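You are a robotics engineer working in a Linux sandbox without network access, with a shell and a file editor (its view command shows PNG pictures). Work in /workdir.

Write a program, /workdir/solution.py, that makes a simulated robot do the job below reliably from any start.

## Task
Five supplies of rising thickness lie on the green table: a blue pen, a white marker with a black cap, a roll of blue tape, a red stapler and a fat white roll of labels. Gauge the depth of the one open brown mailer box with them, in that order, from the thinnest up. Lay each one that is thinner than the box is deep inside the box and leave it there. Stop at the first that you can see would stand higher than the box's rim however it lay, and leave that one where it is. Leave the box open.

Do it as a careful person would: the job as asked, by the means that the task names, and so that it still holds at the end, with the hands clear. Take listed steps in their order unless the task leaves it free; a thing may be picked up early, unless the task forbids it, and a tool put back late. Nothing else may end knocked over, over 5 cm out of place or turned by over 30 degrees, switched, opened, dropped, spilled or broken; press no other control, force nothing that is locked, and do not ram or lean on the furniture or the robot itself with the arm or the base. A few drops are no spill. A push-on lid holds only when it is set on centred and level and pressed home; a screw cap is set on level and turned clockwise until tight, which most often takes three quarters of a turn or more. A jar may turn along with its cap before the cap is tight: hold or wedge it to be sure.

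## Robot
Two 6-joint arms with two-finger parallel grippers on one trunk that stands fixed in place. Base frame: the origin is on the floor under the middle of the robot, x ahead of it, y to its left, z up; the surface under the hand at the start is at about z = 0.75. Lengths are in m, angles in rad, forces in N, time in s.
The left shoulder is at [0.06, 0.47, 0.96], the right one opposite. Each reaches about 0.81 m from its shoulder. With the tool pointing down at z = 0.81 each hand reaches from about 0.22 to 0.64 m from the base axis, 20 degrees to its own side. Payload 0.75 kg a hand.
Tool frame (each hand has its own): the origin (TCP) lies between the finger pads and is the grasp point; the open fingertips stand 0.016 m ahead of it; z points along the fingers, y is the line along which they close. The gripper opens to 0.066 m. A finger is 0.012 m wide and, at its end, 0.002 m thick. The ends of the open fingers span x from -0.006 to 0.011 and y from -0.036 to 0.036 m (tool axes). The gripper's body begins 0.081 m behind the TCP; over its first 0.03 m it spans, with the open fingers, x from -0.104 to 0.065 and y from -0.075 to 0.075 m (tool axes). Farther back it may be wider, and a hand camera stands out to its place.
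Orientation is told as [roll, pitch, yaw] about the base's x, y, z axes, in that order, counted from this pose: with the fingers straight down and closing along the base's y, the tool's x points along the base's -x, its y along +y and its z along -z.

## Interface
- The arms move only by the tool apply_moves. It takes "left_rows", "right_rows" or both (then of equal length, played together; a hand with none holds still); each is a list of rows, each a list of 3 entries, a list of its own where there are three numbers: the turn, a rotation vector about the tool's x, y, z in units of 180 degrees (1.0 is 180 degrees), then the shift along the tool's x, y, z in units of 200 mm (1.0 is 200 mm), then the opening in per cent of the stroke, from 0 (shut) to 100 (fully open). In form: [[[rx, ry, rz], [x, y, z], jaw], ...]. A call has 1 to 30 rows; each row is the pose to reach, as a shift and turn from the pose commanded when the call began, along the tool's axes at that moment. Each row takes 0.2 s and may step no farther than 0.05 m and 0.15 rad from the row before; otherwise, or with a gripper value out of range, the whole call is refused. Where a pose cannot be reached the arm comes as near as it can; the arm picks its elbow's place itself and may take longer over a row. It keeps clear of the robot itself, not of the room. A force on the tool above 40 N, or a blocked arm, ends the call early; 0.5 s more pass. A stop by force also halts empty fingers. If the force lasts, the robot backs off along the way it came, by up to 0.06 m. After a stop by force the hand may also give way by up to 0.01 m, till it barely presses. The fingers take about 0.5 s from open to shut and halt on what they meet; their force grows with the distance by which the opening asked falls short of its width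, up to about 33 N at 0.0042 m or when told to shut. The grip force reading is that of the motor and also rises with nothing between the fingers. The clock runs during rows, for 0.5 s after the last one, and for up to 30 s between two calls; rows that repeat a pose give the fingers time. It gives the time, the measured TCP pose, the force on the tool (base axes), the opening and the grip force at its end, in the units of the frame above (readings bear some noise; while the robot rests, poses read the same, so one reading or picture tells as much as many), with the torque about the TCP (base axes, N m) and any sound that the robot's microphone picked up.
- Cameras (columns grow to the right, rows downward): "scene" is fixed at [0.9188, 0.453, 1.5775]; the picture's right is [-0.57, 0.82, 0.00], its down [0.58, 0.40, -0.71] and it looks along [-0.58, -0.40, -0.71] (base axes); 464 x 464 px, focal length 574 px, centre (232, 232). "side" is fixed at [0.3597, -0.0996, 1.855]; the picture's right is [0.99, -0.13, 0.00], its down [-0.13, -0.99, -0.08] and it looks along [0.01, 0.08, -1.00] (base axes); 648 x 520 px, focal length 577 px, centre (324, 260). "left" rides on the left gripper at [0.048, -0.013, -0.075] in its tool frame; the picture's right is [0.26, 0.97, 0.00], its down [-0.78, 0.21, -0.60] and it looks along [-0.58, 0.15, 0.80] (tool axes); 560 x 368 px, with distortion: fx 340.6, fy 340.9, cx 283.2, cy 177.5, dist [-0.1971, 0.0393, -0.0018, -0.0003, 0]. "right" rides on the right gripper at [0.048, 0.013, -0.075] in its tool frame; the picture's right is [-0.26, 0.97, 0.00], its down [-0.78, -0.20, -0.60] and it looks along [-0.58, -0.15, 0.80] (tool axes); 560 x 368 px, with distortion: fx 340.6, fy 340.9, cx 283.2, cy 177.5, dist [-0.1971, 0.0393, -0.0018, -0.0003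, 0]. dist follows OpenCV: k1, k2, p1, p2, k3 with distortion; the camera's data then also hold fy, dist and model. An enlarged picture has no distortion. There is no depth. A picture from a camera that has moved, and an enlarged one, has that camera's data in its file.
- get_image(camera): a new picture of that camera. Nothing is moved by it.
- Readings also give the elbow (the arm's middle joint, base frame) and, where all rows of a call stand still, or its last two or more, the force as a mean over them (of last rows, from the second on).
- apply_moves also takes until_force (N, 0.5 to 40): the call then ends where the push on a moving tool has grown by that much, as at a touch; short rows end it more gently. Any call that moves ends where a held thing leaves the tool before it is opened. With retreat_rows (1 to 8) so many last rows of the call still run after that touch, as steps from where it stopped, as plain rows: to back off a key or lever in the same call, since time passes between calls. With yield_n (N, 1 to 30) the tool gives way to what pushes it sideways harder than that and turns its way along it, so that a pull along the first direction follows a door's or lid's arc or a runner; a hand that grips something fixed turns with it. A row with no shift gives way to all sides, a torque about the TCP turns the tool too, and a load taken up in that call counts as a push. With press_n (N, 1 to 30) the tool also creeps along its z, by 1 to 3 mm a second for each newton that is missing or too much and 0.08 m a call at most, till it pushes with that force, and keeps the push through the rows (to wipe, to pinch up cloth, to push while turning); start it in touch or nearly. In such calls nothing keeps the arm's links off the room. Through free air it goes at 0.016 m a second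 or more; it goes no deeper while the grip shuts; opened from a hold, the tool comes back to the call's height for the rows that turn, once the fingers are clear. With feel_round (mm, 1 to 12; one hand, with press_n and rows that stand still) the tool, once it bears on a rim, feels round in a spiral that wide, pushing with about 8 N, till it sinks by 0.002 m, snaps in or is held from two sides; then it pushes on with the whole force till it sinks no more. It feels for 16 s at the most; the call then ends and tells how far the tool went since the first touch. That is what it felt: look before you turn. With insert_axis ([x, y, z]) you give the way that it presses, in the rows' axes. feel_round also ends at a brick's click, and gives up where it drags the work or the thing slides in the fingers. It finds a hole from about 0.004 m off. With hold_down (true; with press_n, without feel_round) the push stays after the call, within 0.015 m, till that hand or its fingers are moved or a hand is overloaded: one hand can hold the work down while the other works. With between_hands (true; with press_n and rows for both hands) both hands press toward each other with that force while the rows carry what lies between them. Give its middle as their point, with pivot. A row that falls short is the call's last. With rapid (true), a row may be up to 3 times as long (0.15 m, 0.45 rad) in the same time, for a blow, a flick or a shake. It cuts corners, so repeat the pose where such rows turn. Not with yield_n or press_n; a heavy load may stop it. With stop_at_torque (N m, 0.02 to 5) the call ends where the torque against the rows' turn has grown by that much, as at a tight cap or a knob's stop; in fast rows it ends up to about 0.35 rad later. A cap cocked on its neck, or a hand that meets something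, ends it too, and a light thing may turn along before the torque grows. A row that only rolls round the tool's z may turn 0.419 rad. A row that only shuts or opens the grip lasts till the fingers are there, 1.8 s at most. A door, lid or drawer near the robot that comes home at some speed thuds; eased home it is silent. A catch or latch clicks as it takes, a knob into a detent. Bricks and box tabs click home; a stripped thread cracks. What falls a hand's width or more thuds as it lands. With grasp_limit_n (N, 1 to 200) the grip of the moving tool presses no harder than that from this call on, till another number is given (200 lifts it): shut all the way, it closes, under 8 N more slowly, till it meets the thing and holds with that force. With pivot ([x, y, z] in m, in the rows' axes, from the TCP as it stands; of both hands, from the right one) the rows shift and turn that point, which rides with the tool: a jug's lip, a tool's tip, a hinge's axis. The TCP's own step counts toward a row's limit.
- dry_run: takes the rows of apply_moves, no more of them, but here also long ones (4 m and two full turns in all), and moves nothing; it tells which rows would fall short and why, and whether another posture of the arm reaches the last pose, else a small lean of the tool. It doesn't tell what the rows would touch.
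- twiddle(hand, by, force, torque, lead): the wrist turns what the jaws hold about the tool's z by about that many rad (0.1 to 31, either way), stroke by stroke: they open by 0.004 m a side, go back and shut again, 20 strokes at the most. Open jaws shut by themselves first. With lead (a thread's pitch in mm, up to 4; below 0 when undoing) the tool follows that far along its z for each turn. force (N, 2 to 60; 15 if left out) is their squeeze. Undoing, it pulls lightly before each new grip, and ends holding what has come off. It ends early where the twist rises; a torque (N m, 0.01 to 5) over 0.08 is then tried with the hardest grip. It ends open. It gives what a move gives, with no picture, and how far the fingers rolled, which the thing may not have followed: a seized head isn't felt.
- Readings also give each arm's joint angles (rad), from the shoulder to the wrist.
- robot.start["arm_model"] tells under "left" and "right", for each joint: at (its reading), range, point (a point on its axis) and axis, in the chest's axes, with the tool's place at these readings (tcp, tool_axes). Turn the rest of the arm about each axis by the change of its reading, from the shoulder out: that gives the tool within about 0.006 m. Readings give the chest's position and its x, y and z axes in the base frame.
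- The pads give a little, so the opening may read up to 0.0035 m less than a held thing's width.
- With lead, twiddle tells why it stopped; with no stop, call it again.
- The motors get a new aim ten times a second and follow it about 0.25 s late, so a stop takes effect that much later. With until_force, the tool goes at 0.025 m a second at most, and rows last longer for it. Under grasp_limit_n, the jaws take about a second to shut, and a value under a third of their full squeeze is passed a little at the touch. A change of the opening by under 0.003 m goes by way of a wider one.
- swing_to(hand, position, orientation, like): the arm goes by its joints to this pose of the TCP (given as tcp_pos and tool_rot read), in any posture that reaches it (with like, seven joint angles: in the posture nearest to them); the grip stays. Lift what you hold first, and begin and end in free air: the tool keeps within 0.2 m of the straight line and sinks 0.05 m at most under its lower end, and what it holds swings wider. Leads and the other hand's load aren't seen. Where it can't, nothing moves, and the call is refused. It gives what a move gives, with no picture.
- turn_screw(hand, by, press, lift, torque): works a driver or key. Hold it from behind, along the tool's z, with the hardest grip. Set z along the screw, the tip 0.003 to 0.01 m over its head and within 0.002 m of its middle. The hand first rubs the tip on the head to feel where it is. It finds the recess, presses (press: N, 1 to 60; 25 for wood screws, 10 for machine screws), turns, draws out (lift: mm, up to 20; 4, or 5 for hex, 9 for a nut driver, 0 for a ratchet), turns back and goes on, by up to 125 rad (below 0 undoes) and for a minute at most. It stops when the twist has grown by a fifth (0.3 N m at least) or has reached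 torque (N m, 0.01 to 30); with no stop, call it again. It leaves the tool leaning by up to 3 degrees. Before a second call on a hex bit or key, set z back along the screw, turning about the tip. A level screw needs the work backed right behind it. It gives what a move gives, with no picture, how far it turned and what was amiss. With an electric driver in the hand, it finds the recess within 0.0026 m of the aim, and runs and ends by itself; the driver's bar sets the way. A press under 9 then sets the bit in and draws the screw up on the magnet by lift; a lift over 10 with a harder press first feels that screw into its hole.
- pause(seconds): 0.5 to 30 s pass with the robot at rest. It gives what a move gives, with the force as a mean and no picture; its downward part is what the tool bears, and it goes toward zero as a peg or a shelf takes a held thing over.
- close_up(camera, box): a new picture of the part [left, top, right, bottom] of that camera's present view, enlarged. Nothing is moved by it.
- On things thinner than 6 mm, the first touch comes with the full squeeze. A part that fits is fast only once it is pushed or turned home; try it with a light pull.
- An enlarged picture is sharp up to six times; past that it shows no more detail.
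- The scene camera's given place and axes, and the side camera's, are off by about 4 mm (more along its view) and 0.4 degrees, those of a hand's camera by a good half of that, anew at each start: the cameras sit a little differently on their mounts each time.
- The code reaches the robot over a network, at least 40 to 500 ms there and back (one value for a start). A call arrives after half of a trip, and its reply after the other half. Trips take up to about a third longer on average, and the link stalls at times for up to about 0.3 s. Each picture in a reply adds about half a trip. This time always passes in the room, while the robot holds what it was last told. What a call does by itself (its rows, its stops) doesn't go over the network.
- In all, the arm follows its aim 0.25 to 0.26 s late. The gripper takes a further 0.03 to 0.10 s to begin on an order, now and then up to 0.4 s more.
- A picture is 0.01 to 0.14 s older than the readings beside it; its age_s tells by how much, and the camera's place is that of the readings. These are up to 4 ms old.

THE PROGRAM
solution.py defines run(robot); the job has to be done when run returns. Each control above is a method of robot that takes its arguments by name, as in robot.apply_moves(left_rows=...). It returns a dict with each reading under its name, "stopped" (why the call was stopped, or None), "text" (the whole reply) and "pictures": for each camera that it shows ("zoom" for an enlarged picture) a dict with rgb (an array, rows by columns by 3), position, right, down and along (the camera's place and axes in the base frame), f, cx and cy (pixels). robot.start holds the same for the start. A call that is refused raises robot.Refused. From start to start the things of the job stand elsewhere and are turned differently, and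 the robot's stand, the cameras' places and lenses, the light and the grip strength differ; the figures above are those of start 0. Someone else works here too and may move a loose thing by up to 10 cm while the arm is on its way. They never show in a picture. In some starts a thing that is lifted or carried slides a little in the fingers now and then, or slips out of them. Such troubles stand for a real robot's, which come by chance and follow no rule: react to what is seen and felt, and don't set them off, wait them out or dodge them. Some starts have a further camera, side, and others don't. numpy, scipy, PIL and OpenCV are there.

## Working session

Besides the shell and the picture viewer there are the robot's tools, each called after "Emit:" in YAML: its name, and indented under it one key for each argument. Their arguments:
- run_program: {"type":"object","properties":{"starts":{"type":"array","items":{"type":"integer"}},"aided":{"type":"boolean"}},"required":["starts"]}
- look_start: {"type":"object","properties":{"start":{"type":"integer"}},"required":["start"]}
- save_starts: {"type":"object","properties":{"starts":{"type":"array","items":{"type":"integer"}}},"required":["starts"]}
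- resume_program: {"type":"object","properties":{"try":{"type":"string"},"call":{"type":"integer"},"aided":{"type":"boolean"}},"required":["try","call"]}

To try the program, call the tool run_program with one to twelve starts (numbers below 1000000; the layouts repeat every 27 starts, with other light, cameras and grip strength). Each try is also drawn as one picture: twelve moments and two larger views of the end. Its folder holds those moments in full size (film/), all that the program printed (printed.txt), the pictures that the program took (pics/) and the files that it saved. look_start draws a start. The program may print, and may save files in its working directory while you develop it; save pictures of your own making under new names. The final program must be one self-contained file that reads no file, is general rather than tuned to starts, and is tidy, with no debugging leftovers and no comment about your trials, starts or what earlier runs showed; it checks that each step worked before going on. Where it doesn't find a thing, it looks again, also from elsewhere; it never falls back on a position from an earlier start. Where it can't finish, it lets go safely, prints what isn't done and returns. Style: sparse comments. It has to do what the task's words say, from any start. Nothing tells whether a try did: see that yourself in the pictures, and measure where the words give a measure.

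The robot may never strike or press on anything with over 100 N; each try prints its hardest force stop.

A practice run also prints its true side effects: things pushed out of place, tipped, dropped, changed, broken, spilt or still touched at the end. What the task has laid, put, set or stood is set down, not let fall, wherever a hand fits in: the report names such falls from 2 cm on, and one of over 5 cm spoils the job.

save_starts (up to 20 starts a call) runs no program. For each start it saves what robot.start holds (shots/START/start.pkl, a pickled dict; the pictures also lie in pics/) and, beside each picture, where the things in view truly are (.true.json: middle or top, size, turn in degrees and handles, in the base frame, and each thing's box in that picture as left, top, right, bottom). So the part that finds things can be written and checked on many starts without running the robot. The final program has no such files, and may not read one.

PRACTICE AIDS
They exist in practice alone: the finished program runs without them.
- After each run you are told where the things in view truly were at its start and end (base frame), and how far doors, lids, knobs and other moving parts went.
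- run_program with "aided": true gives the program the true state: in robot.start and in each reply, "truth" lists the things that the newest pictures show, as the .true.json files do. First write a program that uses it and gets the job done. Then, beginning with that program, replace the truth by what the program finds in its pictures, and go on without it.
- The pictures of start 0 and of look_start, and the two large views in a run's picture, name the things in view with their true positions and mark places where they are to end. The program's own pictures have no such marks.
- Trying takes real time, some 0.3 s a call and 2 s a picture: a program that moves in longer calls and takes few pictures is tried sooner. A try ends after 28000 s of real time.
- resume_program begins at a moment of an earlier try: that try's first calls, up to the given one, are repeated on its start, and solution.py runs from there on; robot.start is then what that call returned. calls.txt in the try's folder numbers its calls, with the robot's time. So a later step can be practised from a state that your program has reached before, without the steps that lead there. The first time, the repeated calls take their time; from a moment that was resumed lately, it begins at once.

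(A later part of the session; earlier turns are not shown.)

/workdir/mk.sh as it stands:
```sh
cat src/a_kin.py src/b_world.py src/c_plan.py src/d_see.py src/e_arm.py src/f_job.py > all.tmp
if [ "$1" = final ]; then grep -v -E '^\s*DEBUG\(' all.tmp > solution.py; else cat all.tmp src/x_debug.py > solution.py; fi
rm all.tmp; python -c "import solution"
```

```bash
cd /workdir; cat src/d_see.py
```

```text
# ---------------------------------------------------------------- pictures

BLUE, RED, WHITE, BLACK, GREEN, CARD, GLARE = range(7)


def ramp(x, low, high):
    return np.clip((x - low) / (high - low), 0, 1)


def white_balance(rgb):
    pixels, gain = rgb[::3, ::3].reshape(-1, 3) + 1.0, np.ones(3)
    for limit in (0.3, 0.15):
        even = pixels * gain
        grey = (np.ptp(even, axis=1) < limit * even.max(1)) & (pixels.max(1) < 245) & (pixels.min(1) > 25)
        if grey.mean() > 0.02:
            gain = np.median(pixels[grey, 1:2] / pixels[grey], 0)
    return np.clip(gain, 0.87, 1.17)


def colours(rgb, gain):
    """How much each pixel is of each colour class, from 0 to 1."""
    r, g, b = np.moveaxis(cv2.GaussianBlur(rgb * gain.astype(np.float32), (0, 0), 0.6), -1, 0)
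    top = np.maximum.reduce([r, g, b])
    warm, yellow = (r - g) / (top + 8), (np.minimum(r, g) - b) / (top + 8)
    bright = ramp(rgb.astype(np.float32), 235, 250)
    brown = np.maximum(ramp(warm, 0.04, 0.09), bright[..., 0])
    green = (1 - brown) * ramp(yellow, 0.1, 0.24)
    card = brown * ramp(warm, 0.45, 0.35) * ramp(yellow, 0.07, 0.14)
    ground = green + card
    usual = np.average(top, weights=ground + 1e-4)
    light = (cv2.blur(top * ground, (61, 61)) + 0.15 * usual) / (cv2.blur(ground, (61, 61)) + 0.15)
    grey = ramp((top - np.minimum.reduce([r, g, b])) / (top + 30), 0.3, 0.16)
    return np.float32([ramp((b - r) / (top + 8), 0.08, 0.3) * ramp((b - g) / (top + 8), 0, 0.15),
                       ramp(warm * (1 + 1.5 * bright[..., 0]), 0.14, 0.3)
                       * ramp(yellow / (1 - 0.5 * bright[..., 0]), 0.12, 0.06),
                       grey * ramp(top / np.minimum(light, 140), 0.9, 1.4),
                       ramp(yellow, 0.3, 0.14) * ramp(abs(r - b) / (top + 30), 0.34, 0.18)
                       * ramp(top / light, 1.0, 0.7),
                       green, card, bright[..., :2].min(-1)])


class View:
    """A picture without distortion, its colours, and the part of it that the arms leave in sight."""

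    def __init__(self, camera, picture, reading, gain):
        self.camera, self.rgb, self.f = camera, picture["rgb"], picture["f"]
        self.eye = np.array(picture["position"], float)
        self.axes = np.array([picture[k] for k in ("right", "down", "along")], float).T
        self.centre = np.array([picture["cx"], picture["cy"]]) - 0.5
        self.clear = np.ones(self.rgb.shape[:2], np.float32)
        if "dist" in picture:
            lens = np.array([[self.f, 0, self.centre[0]], [0, picture["fy"], self.centre[1]], [0, 0, 1]])
            wide = lens.copy()
            wide[0, 0] = wide[1, 1] = self.f = 0.92 * self.f
            self.rgb, self.clear = (cv2.undistort(image, lens, np.array(picture["dist"]), None, wide)
                                    for image in (self.rgb, self.clear))
        self.frame = self.clear.copy()
        for hand in SIDE:
            self.hide_arm(hand, reading)
        self.colour, self.maps = colours(self.rgb, gain), {}
        gleam = np.ones([int(np.clip(0.005 * self.f / (self.eye[2] - TABLE), 3, 15)) | 1] * 2)
        self.colour[BLACK] = cv2.morphologyEx(self.colour[BLACK], cv2.MORPH_CLOSE, gleam)

    def hide_arm(self, hand, reading):
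        tool = tool_spheres(hand, reading[hand + "_gripper_width"])
        centres, radii = arm_spheres(hand, joints_of(reading, hand)[None], tool)
        if hand == self.camera:
            centres, radii = placed(tool[:FINGERS], pose_of(reading, hand))[None], tool[:FINGERS, 3] - 0.005
        for centre, radius in zip(centres[0], radii + 0.005):
            depth = (centre - self.eye) @ self.axes[:, 2]
            if depth > radius + 0.005:
                cv2.circle(self.clear, self.project(centre).round().astype(int).tolist(),
                           int(self.f * radius / depth), 0, -1)

    def cover(self, P):
        """Takes the outline of these points out of sight."""
        hull = cv2.convexHull(self.project(P).round().astype(np.int32))
        for image in (self.clear, *self.colour):
            cv2.fillConvexPoly(image, hull, 0)
            cv2.polylines(image, [hull], True, 0, 3)

    def sees(self, P, box):
        return self.read(self.clear, self.project(P)) * ~box.hides(P, self.eye)

    def project(self, P):
        Q = (P - self.eye) @ self.axes
        return np.where(Q[..., 2:] > 0.01, Q[..., :2] / np.maximum(Q[..., 2:], 0.01) * self.f + self.centre, -99)

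    @staticmethod
    def read(image, pixels):
        rows = pixels.reshape(-1, *pixels.shape[-2:]).astype(np.float32)
        values = [cv2.remap(image, rows[k:k + 30000], None, cv2.INTER_LINEAR) for k in range(0, len(rows), 30000)]
        return np.concatenate(values).reshape(pixels.shape[:-1] + image.shape[2:])

    def edges(self, colour, blur):
        """Strength and doubled direction of the edges in and around a colour."""
        if (colour, blur) not in self.maps:
            logs = cv2.GaussianBlur(np.log(self.rgb.astype(np.float32) + 20), (0, 0), 0.7)
            z = (((cv2.Sobel(logs, -1, 1, 0) + 1j * cv2.Sobel(logs, -1, 0, 1)) / 8) ** 2).mean(-1)
            faint = 0.045 if colour == CARD else 0.02
            z *= cv2.dilate(self.colour[colour], np.ones((5, 5))) * self.clear / (abs(z) + faint ** 2)
            self.maps[colour, blur] = cv2.GaussianBlur(np.float32(np.dstack([z.real, z.imag])), (0, 0), blur)
        return self.maps[colour, blur]

    def support(self, edges, P, ahead):
        """How well an edge runs from each point toward the point ahead of it."""
        pixels = self.project(P)
        u, v = np.moveaxis(self.project(ahead) - pixels, -1, 0)
        found = self.read(edges, pixels)
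        return (found[..., 0] * (v * v - u * u) - found[..., 1] * 2 * u * v) / (u * u + v * v + 0.05)


def climb(score, X, spread, rounds, rng, shrink=0.8):
    """Refines each row of X toward a peak of the score."""
    for k in range(rounds):
        Y = X[:, None] + rng.normal(size=(len(X), 32, X.shape[1])) * spread * shrink ** k
        Y[:, 0] = X
        best = np.argsort(-score(Y.reshape(-1, X.shape[1])).reshape(len(X), -1), 1)[:, :4]
        X = np.array([0.4, 0.3, 0.2, 0.1]) @ np.take_along_axis(Y, best[..., None], 1)
    return X, score(X)


def distinct(X, score, apart, count):
    """The best rows of x, y, yaw that differ from each other."""
    picks = []
    while len(picks) < count and np.isfinite(score.max()):
        picks.append(X[score.argmax()])
        alike = (norm(X[:, :2] - picks[-1][:2]) < apart) & (abs(wrap(X[:, 2] - picks[-1][2])) < 0.4)
        score = np.where(alike, -np.inf, score)
    return np.array(picks)


# ---------------------------------------------------------------- finding the things

# A contour sample: centre, tangent, outward direction, half sizes and rounding of its section, colour, weight.
def rod(start, end, radius, colour, count, heights, half=(0, 0, 0), outer=(1, 1)):
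    def at(x):
        return x, 0, np.interp(x, np.linspace(start, end, len(heights)), heights)

    rows = [(*at(x), 1, 0, 0, 0, s, 0, *half, radius, colour, 1)
            for x in np.linspace(start, end, 2 * count + 1)[1::2] for s in (-1, 1)]
    tall = radius + half[2]
    return rows + [(*np.add(at(x), (0, 0, tall * (1 - free))), 0, 1, 0, s, 0, 0, 0, 0, 0.7 * tall * free, 0, colour, 2)
                   for x, s, free in zip((start, end), (-1, 1), outer)]


def ring(radius, low, high, colour, count, outward=1):
    return [(radius * c, radius * s, (low + high) / 2, -s, c, 0, outward * c, outward * s, 0,
             0, 0, (high - low) / 2, 0, colour, 1)
            for c, s in ((math.cos(a), math.sin(a)) for a in np.arange(count) * 2 * math.pi / count)]


CONTOUR = {name: np.array(rows) for name, rows in {
    "pen": rod(-0.062, 0.02, 0.0048, BLUE, 8, [0.005], outer=(1, 0))
    + rod(0.02, 0.054, 0.005, BLACK, 2, [0.005], outer=(0, 1)),
    "marker": rod(-0.058, 0.021, 0.0083, WHITE, 6, [0.009], outer=(0, 0))
    + rod(0.021, 0.0675, 0.009, BLACK, 4, [0.009], outer=(0, 1))
    + rod(-0.0675, -0.058, 0.0083, BLACK, 1, [0.009], outer=(1, 0)),
    "tape": ring(0.056, 0, 0.025, BLUE, 18) + ring(0.041, 0.025, 0.025, BLUE, 12, -1),
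    "stapler": rod(-0.071, 0.069, 0.007, RED, 9, [0.046, 0.047, 0.044, 0.039, 0.033], (0, 0.009, 0.003))
    + [(x, 0, 0.004, -1, 0, 0, 0, 0, -1, 0, 0.018, 0.003, 0, BLACK, 1) for x in (-0.06, -0.04, 0, 0.04, 0.06)],
    "labels": ring(0.045, 0, 0.106, WHITE, 20) + ring(0.044, 0.106, 0.106, WHITE, 18)
    + [(0, 0, z, 0, 0, 1, s, s, 0, 0, 0, 0, 0.045, WHITE, 1) for z in (0.025, 0.055, 0.085) for s in (-1, 1)]}.items()}
# A point of one colour by which a thing is first noticed, and how wide the thing is there.
ANCHOR = {"pen": (BLUE, (-0.02, 0, 0.005), 0.01), "marker": (BLACK, (0.044, 0, 0.009), 0.018),
          "tape": (BLUE, (0.048, 0, 0.025), 0.016), "stapler": (RED, (0, 0, 0.044), 0.03),
          "labels": (WHITE, (0, 0, 0.09), 0.03)}
STAPLER_TOP = np.array([(x, y, z + h) for x, z, half in ((-0.069, 0.046, 0.012), (-0.045, 0.047, 0.016), (0, 0.044, 0.016),
                                                         (0.067, 0.033, 0.015))
                        for y in (-half, half) for h in (-0.008, 0.008)])
SWUNG = 0.7
TRUST = {"side": 1, "scene": 0.5}
GROUND = np.stack(np.meshgrid(np.arange(0.15, 0.9, 0.004), np.arange(-0.66, 0.66, 0.004), indexing="ij"), -1)


def poses_of(X):
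    return X[:, [0, 1, 3]], turn(2, X[:, 2])


def contour(name, eye, poses):
    """Points of the thing's outline and their outward directions, for each pose."""
    model, (p, R) = CONTOUR[name], poses
    rays = model[:, :3] - (eye - p)[:, None] @ R
    out = np.cross(model[:, 3:6], rays)
    out *= (np.sign((out * model[:, 6:9]).sum(-1)) / (norm(out) + 1e-9))[..., None]
    points = model[:, :3] + np.sign(out) * model[:, 9:12] + out * model[:, 12:13]
    R = np.swapaxes(R, 1, 2)
    return points @ R + p[:, None], out @ R


def match(name, view, poses, reaches, box=None):
    """Evidence for the thing at each pose (1 for all of its outline, below 0 for a clash) and its share in sight."""
    model = CONTOUR[name]
    tints, weights = model[:, 13], model[:, 14] / model[:, 14].sum()
    points, out = contour(name, view.eye, poses)
    total = 0
    for reach in reaches:
        inner, outer = view.project(points - reach * out), view.project(points + reach * out)
        fit = np.zeros(points.shape[:2])
        for colour in np.unique(tints).astype(int):
            mine = tints == colour
            fit[:, mine] = view.read(view.colour[colour], inner[:, mine])
            if name == "labels":
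                edges = view.edges(WHITE, round(0.3 * reach * view.f / (view.eye[2] - TABLE), 1))
                on, within = (view.support(edges, P, P + 0.005 * model[:, 3:6])
                              for P in (points, points - (reach + 0.005) * out))
                fit *= ramp(on - np.maximum(within, 0), 0, 0.5)
            else:
                fit[:, mine] *= 1 - view.read(view.colour[colour], outer[:, mine])
        if name not in BORE:
            sides = np.flatnonzero(model[:, 3] == 1).reshape(-1, 2)
            fit[:, sides] = 0.35 * fit[:, sides] + 0.65 * fit[:, sides].min(-1, keepdims=True)
        total = total + fit / len(reaches)
    seen = view.read(view.clear, inner) * view.read(view.clear, outer)
    if view.camera in SIDE and name != "labels":
        seen = seen * (1 - 0.8 * view.read(view.colour[GLARE], np.where((tints == WHITE)[:, None], outer, inner)))
        seen = np.maximum(seen, total * (tints != BLACK) * (view.read(view.frame, outer) > 0.99))
    if name == "stapler":
        seen[:, tints == BLACK] *= ramp(-(out[:, tints == BLACK] * poses[1][:, None, :, 2]).sum(-1), 0.15, 0.3)
    if box:
        seen = seen * ~box.hides(points, view.eye)
    return (seen * (total - 0.3)) @ weights / 0.7, seen @ weights


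def best_fits(name, view, X, count, rng, box, doubt=lambda X: 0):
    """Refines the best of these rows of x, y, yaw, z; returns them, best first, with evidence and share in sight."""
    wide = min(0.4 * ANCHOR[name][2], 0.008)
    score = np.concatenate([match(name, view, poses_of(X[k:k + 4000]), [wide])[0] for k in range(0, len(X), 4000)])
    X = distinct(X, score - doubt(X), 0.015, count)
    fine = max(0.0015, 1.3 * norm(X[0, [0, 1, 3]] - view.eye) / view.f)
    reaches = [min(fine, wide), wide]
    spread = np.array([0.004, 0.004, 0.07 * (name not in BORE), 0.003 * (view.camera in SIDE)])
    X, _ = climb(lambda Y: match(name, view, poses_of(Y), reaches)[0] - ((Y[:, 3] - TABLE) / 0.05) ** 2 - doubt(Y),
                 X, spread, 10, rng)
    score, share = match(name, view, poses_of(X), reaches, box)
    order = np.argsort(doubt(X) - score)
    return X[order], score[order], share[order]


def sight(name, view, rng, box):
    """Likely poses of a thing anywhere in one picture."""
    colour, anchor, width = ANCHOR[name]
    step = max(int(width / 0.012), 1)
    cells = GROUND[::step, ::step]
    P = np.dstack([cells, np.full(cells.shape[:2], TABLE + anchor[2])])
    tint = view.read(view.colour[colour] * view.clear, view.project(P))
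    size = int(3.5 * width / 0.004 / step) | 1
    stands_out = tint if name == "labels" else cv2.blur(tint, (2, 2)) * 0.3 + tint * 0.7 - cv2.blur(tint, (size, size))
    stands_out[(P[..., 0] > 0.72) & (box.inset(P) < 0)] = 0
    order = np.argsort(-stands_out, None)[:9000 if name == "labels" else 500]
    spots = P.reshape(-1, 3)[order[stands_out.flat[order] > 0.15]]
    if not len(spots):
        return []
    yaws = np.arange(0, 2 * math.pi, {"labels": 9, "tape": 0.25}.get(name, 0.15))
    feet = (spots[:, None] - turn(2, yaws) @ np.array(anchor)).reshape(-1, 3)
    X = np.c_[feet[:, :2], np.tile(yaws, len(spots)) * (name not in BORE), feet[:, 2]]
    X, score, _ = best_fits(name, view, X, 8, rng, box)
    return list(X[score > (0.1 if name == "labels" else 0.15)][:3])


def track(name, view, x, reach, rng, box):
    """The thing's pose near an expected one, the evidence for it, and the share of it that is in sight."""
    across, along = (np.linspace(-reach, reach, 2 * round(reach / step) + 1) for step in (0.003, 0.007))
    yaws = [0] if name in BORE else np.arange(-4, 5) * 2.5 * reach
    flips = [0, math.pi] if name == "stapler" else [0]
    a, b, yaw, flip = (grid.ravel() for grid in np.meshgrid(along, across, yaws, flips))
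    X = x + np.c_[np.c_[a, b] @ turn(2, -x[2])[:2, :2], yaw + flip, 0 * a]

    def doubt(Y):
        turned_round = (np.cos(Y[:, 2] - x[2]) < 0) * (view.camera in SIDE)
        return 0.08 * (norm(Y[:, :2] - x[:2]) / reach) ** 2 + 0.03 * turned_round

    return [part[0] for part in best_fits(name, view, X, 2 + len(flips), rng, box, doubt)]


def in_hand(name, view, tool, held, rng, settled):
    """A held thing's pose in the tool frame: how it was gripped or, once that is settled, how it has swung since."""
    def moved(X):
        R = turn(1, X[..., 3]) @ turn(2, X[..., 4])
        return compose((PINCH + X[..., :3], R), (held[0] - PINCH, held[1]))

    def score(X):
        return match(name, view, compose(tool, moved(X)), reaches)[0] - ((X / leeway) ** 2).sum(1)

    reaches = [0.0012, min(0.4 * ANCHOR[name][2], 0.008)]
    leeway = np.array([0.05, 0.006, 0.03, 8, 0.15] if settled else [0.1, 0.025, 0.025, 0.3, 0.4])
    spread = np.array([0.004, 0.0005, 0.002, 0.08, 0.01] if settled else [0.005, 0.0025, 0.002, 0.01, 0.03])
    X = np.outer(np.arange(-7, 8), [0, 0, 0, 0.25, 0] if settled else [0.007, 0, 0, 0, 0])
    X, value = climb(score, X, spread, 12, rng)
    x = X[np.argmax(value + 0.06 * (abs(X[:, 3]) < SWUNG))]
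    DEBUG("   in hand", np.round(x * (1000, 1000, 1000, 1, 1), 2), np.round(value, 2))
    return moved(x), x[0], x[3], value.max()


def swing_of(name, view, tool, held, rng):
    """How far a held thing has swung in the fingers, or 0 where the picture leaves that open."""
    if name != "stapler":
        *_, swing, score = in_hand(name, view, tool, held, rng, True)
        return swing * (score > 0.15)
    # The stapler may be seen end-on and fill the picture, so its red area is compared instead of its outline.
    slide, sag, swing = map(np.ravel, np.meshgrid(np.arange(-2, 3) * 0.01, [-0.008, 0, 0.008], np.arange(-12, 13) * 0.15))
    moved = compose((PINCH + np.c_[slide, 0 * slide, sag], turn(1, swing)), (held[0] - PINCH, held[1]))
    red, shares = view.colour[RED][::4, ::4], []
    for P in placed(STAPLER_TOP, compose(tool, moved)):
        pixels = view.project(P[(P - view.eye) @ view.axes[:, 2] > 0.011]) / 4
        top = cv2.fillConvexPoly(np.zeros_like(red), cv2.convexHull(pixels.round().astype(np.int32)), 1)
        top *= view.frame[::4, ::4]
        shares.append((top * red).sum() / (np.maximum(top, red).sum() + 1))
    score = shares - (slide / 0.08) ** 2 - (sag / 0.05) ** 2 + 0.06 * (abs(swing) < SWUNG)
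    DEBUG("   in hand", round(swing[score.argmax()], 2), round(score.max(), 2))
    return swing[score.argmax()] * (score.max() > 0.45)


def identify(name, views, rng, box, belief):
    """The pose on which the pictures agree best, and the evidence for it, to which belief(pose) adds."""
    options = [(None, 0)]
    for guess in [x for view in views for x in sight(name, view, rng, box)]:
        X, scores, _ = map(np.array, zip(*(track(name, view, guess, 0.018, rng, box) for view in views)))
        weights = np.maximum(scores, 0.01) ** 2 * [TRUST.get(view.camera, 0.1) for view in views]
        x = X[weights.argmax()].copy()
        X[:, 2] = x[2] + wrap(X[:, 2] - x[2], math.pi)
        x[:3] = np.average(X[:, :3], 0, weights)
        options.append((x, scores.max() + 0.6 * (np.maximum(scores, -0.25).sum() - scores.max()) + belief(x)))
    return max(options, key=lambda option: option[1])


def outline(name, x):
    length, width, height = SIZE[name]
    flat = [(a * length / 2, b * width / 2) for a in (-1, 1) for b in (-1, 1)]
    if name in BORE:
        flat = turn(2, np.arange(16) * math.pi / 8)[:, :2, 0] * length / 2
    return placed(np.array([(a, b, z) for a, b in flat for z in (0, height)]), flat_pose(*x))


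def signed_distance(mask):
    if not mask.any():
        return np.ones(mask.shape)
    return (ndimage.distance_transform_edt(~mask) - ndimage.distance_transform_edt(mask)) * World.CELL


def map_table(world, views):
    """Notes where the table is bare and where other goods lie on it."""
    seen, green = np.zeros((2, *World.SHAPE), bool)
    for view in views:
        for part in world.box.parts():
            view.cover(part)
        pixels = view.project(World.CELLS)
        here = view.read(view.clear, pixels) > 0.99
        seen |= here
        green |= here & (cv2.blur(view.read(view.colour[GREEN], pixels), (3, 3)) > 0.55)
    green = ndimage.binary_opening(green, iterations=2)
    past_edge = np.maximum.accumulate(ndimage.maximum_filter1d(green, 41, 1), 0)
    goods = ndimage.binary_opening(seen & ~green & past_edge, iterations=5)
    near_things = np.zeros(World.SHAPE, bool)
    for name, pose in world.things.items():
        near_things |= thing_distance(name, local(World.CELLS, pose)) < 0.03
    world.clutter = signed_distance(goods & ~near_things)
    table = ndimage.binary_closing(green | near_things & past_edge, iterations=3)
    world.bare = -signed_distance(table)


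# ---------------------------------------------------------------- finding the box

def along_lines(lines):
    """Points every few centimetres on the lines, and the lines' directions there."""
    rows = []
    for a, b in np.array(lines):
        count = round(norm(b - a) / 0.04)
        rows += [(a + t * (b - a), (b - a) / norm(b - a)) for t in (np.arange(count) + 0.5) / count]
    return np.array(rows)


BODY_EDGES = along_lines(
    [((s * x, -y, z), (s * x, y, z)) for s in (-1, 1)
     for x, y, z in ((0.176, 0.15, RIM), (0.162, 0.14, RIM), (0.162, 0.14, FLOOR), (0.176, 0.15, TABLE))]
    + [((-0.162, y, z), (0.162, y, z)) for y, z in ((-0.146, RIM), (-0.1405, RIM), (-0.1405, FLOOR), (-0.146, TABLE),
                                                    (0.1405, FLOOR), (0.151, TABLE), (0.143, RIM))])
LID_EDGES = along_lines(
    [((-0.18, 0.38, 0), (0.18, 0.38, 0))]
    + [line for s in (-1, 1) for line in (((s * 0.17, 0, 0), (s * 0.17, 0.3, 0)),
                                          ((s * 0.168, 0.03, 0.066), (s * 0.168, 0.26, 0.066)),
                                          ((s * 0.18, 0.305, 0), (s * 0.18, 0.375, 0)))])
BODY_FACES = np.array([(x, y, z) for x in (-0.145, 0, 0.145) for y in (-0.125, 0, 0.125) for z in (FLOOR, RIM)])
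LID_FACES = np.array([(x, y, 0) for x in (-0.15, -0.05, 0.05, 0.15) for y in (0.08, 0.17, 0.26, 0.36)])


def box_points(X, body, lid):
    """Model points in the base frame, for rows of x, y, yaw, lid angle and extra height of the rim."""
    rise = X[:, 4, None, None] * UP
    points = np.concatenate([body + rise * (body[:, 2:] > RIM - 0.01),
                             lid @ np.swapaxes(lid_axes(X[:, 3]), 1, 2) + HINGE + rise], 1)
    return points @ turn(2, -X[:, 2]) + X[:, None, [0, 1, 1]] * (1, 1, 0)


def box_match(view, edges, X, use=slice(None)):
    """Edge support, summed over the chosen model points, and how much of the box's faces is not cardboard."""
    support = view.support(edges, *(box_points(X, *(e[:, 0] + t * e[:, 1] for e in (BODY_EDGES, LID_EDGES)))[:, use]
                                    for t in (0, 0.005)))
    other = view.read((1 - view.colour[CARD]) * view.clear, view.project(box_points(X, BODY_FACES, LID_FACES)))
    return support.sum(1) / 100 - 0.6 * other.mean(1)


def box_in_sight(view, x):
    return ~Box(*x[:4]).hides(box_points(x[None, :5], BODY_EDGES[:, 0], LID_EDGES[:, 0])[0], view.eye)


def fit_box(view, X, rng):
    """Refines guesses of the box in one picture; returns them with their scores."""
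    rough, sharp = view.edges(CARD, 2.5), view.edges(CARD, 0.6)
    fitted = []
    for x in X:
        for edges, spread in ((rough, (0.008, 0.008, 0.04, 0, 0)), (sharp, (0.003, 0.003, 0.012, 0.012, 0))):
            use = box_in_sight(view, x)
            (x,), (score,) = climb(lambda Y: box_match(view, edges, Y, use), x[None], np.array(spread), 10, rng)
        fitted.append((*x, score))
    return np.array(fitted)


def guess_box(views, rng):
    def scorer(blur, gain, use):
        edges = [view.edges(CARD, blur) * gain for view in views]
        return lambda X: sum(box_match(view, e, X, use) for view, e in zip(views, edges))

    grid = np.meshgrid(np.arange(0.4, 0.85, 0.016), np.arange(-0.3, 0.3, 0.016), np.arange(64) * math.pi / 32,
                       [OPEN_LID], [0])
    X = np.stack(grid, -1).reshape(-1, 5)
    X = distinct(X, np.concatenate(list(map(scorer(3.5, 3, slice(0, None, 3)), np.array_split(X, 30)))), 0.025, 80)
    X, score = climb(scorer(1.5, 1, slice(None)), X, np.array([0.01, 0.01, 0.05, 0, 0]), 8, rng)
    return distinct(X, score, 0.012, 12)


def locate_box(views, rng, known=None):
    """The box's place, lid angle and depth as all pictures together show them, and the score of that."""
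    fixed = [view for view in views if view.camera not in SIDE]
    X = guess_box(fixed, rng) if known is None else np.array([[*known.state, 0], [*known.state[:3], 3.05, 0]])
    for jitter in (0.008, 0):
        fits = np.array([fit_box(view, X, rng) for view in views])
        scores = fits[..., 5] - (norm(fits[..., :2] - np.median(fits[:len(fixed), :, :2], 0)) / 0.1) ** 2
        best = np.average(scores, 0, [1 if view in fixed else 0.5 for view in views]).argmax()
        fits = fits[:len(fixed), best]
        weights = np.maximum(fits[:, 5], 0.01) ** 2 * [TRUST[view.camera] for view in fixed]
        x = np.average(fits[:, :5], 0, weights)
        X = np.vstack([fits[:, :5], x + rng.normal(size=(7, 5)) * jitter * (1, 1, 2, 1, 0)])
        views = fixed
    depths = [climb(lambda Y: box_match(view, view.edges(CARD, 0.6), Y, box_in_sight(view, fit)) - (Y[:, 4] / 0.03) ** 2,
                    fit[None, :5], np.array([0.001, 0.001, 0.003, 0.003, 0.003]), 10, rng)[0][0, 4]
              for view, fit in zip(fixed, fits)]
    x[3] += 0.6 * (OPEN_LID - x[3]) * (abs(x[3] - OPEN_LID) < 0.06)
    return Box(*x[:4]), RIM - FLOOR + np.average(depths, 0, weights), fits[:, 5].max()
```

```bash
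cd /workdir; sh mk.sh
```

```text
(no output)
```

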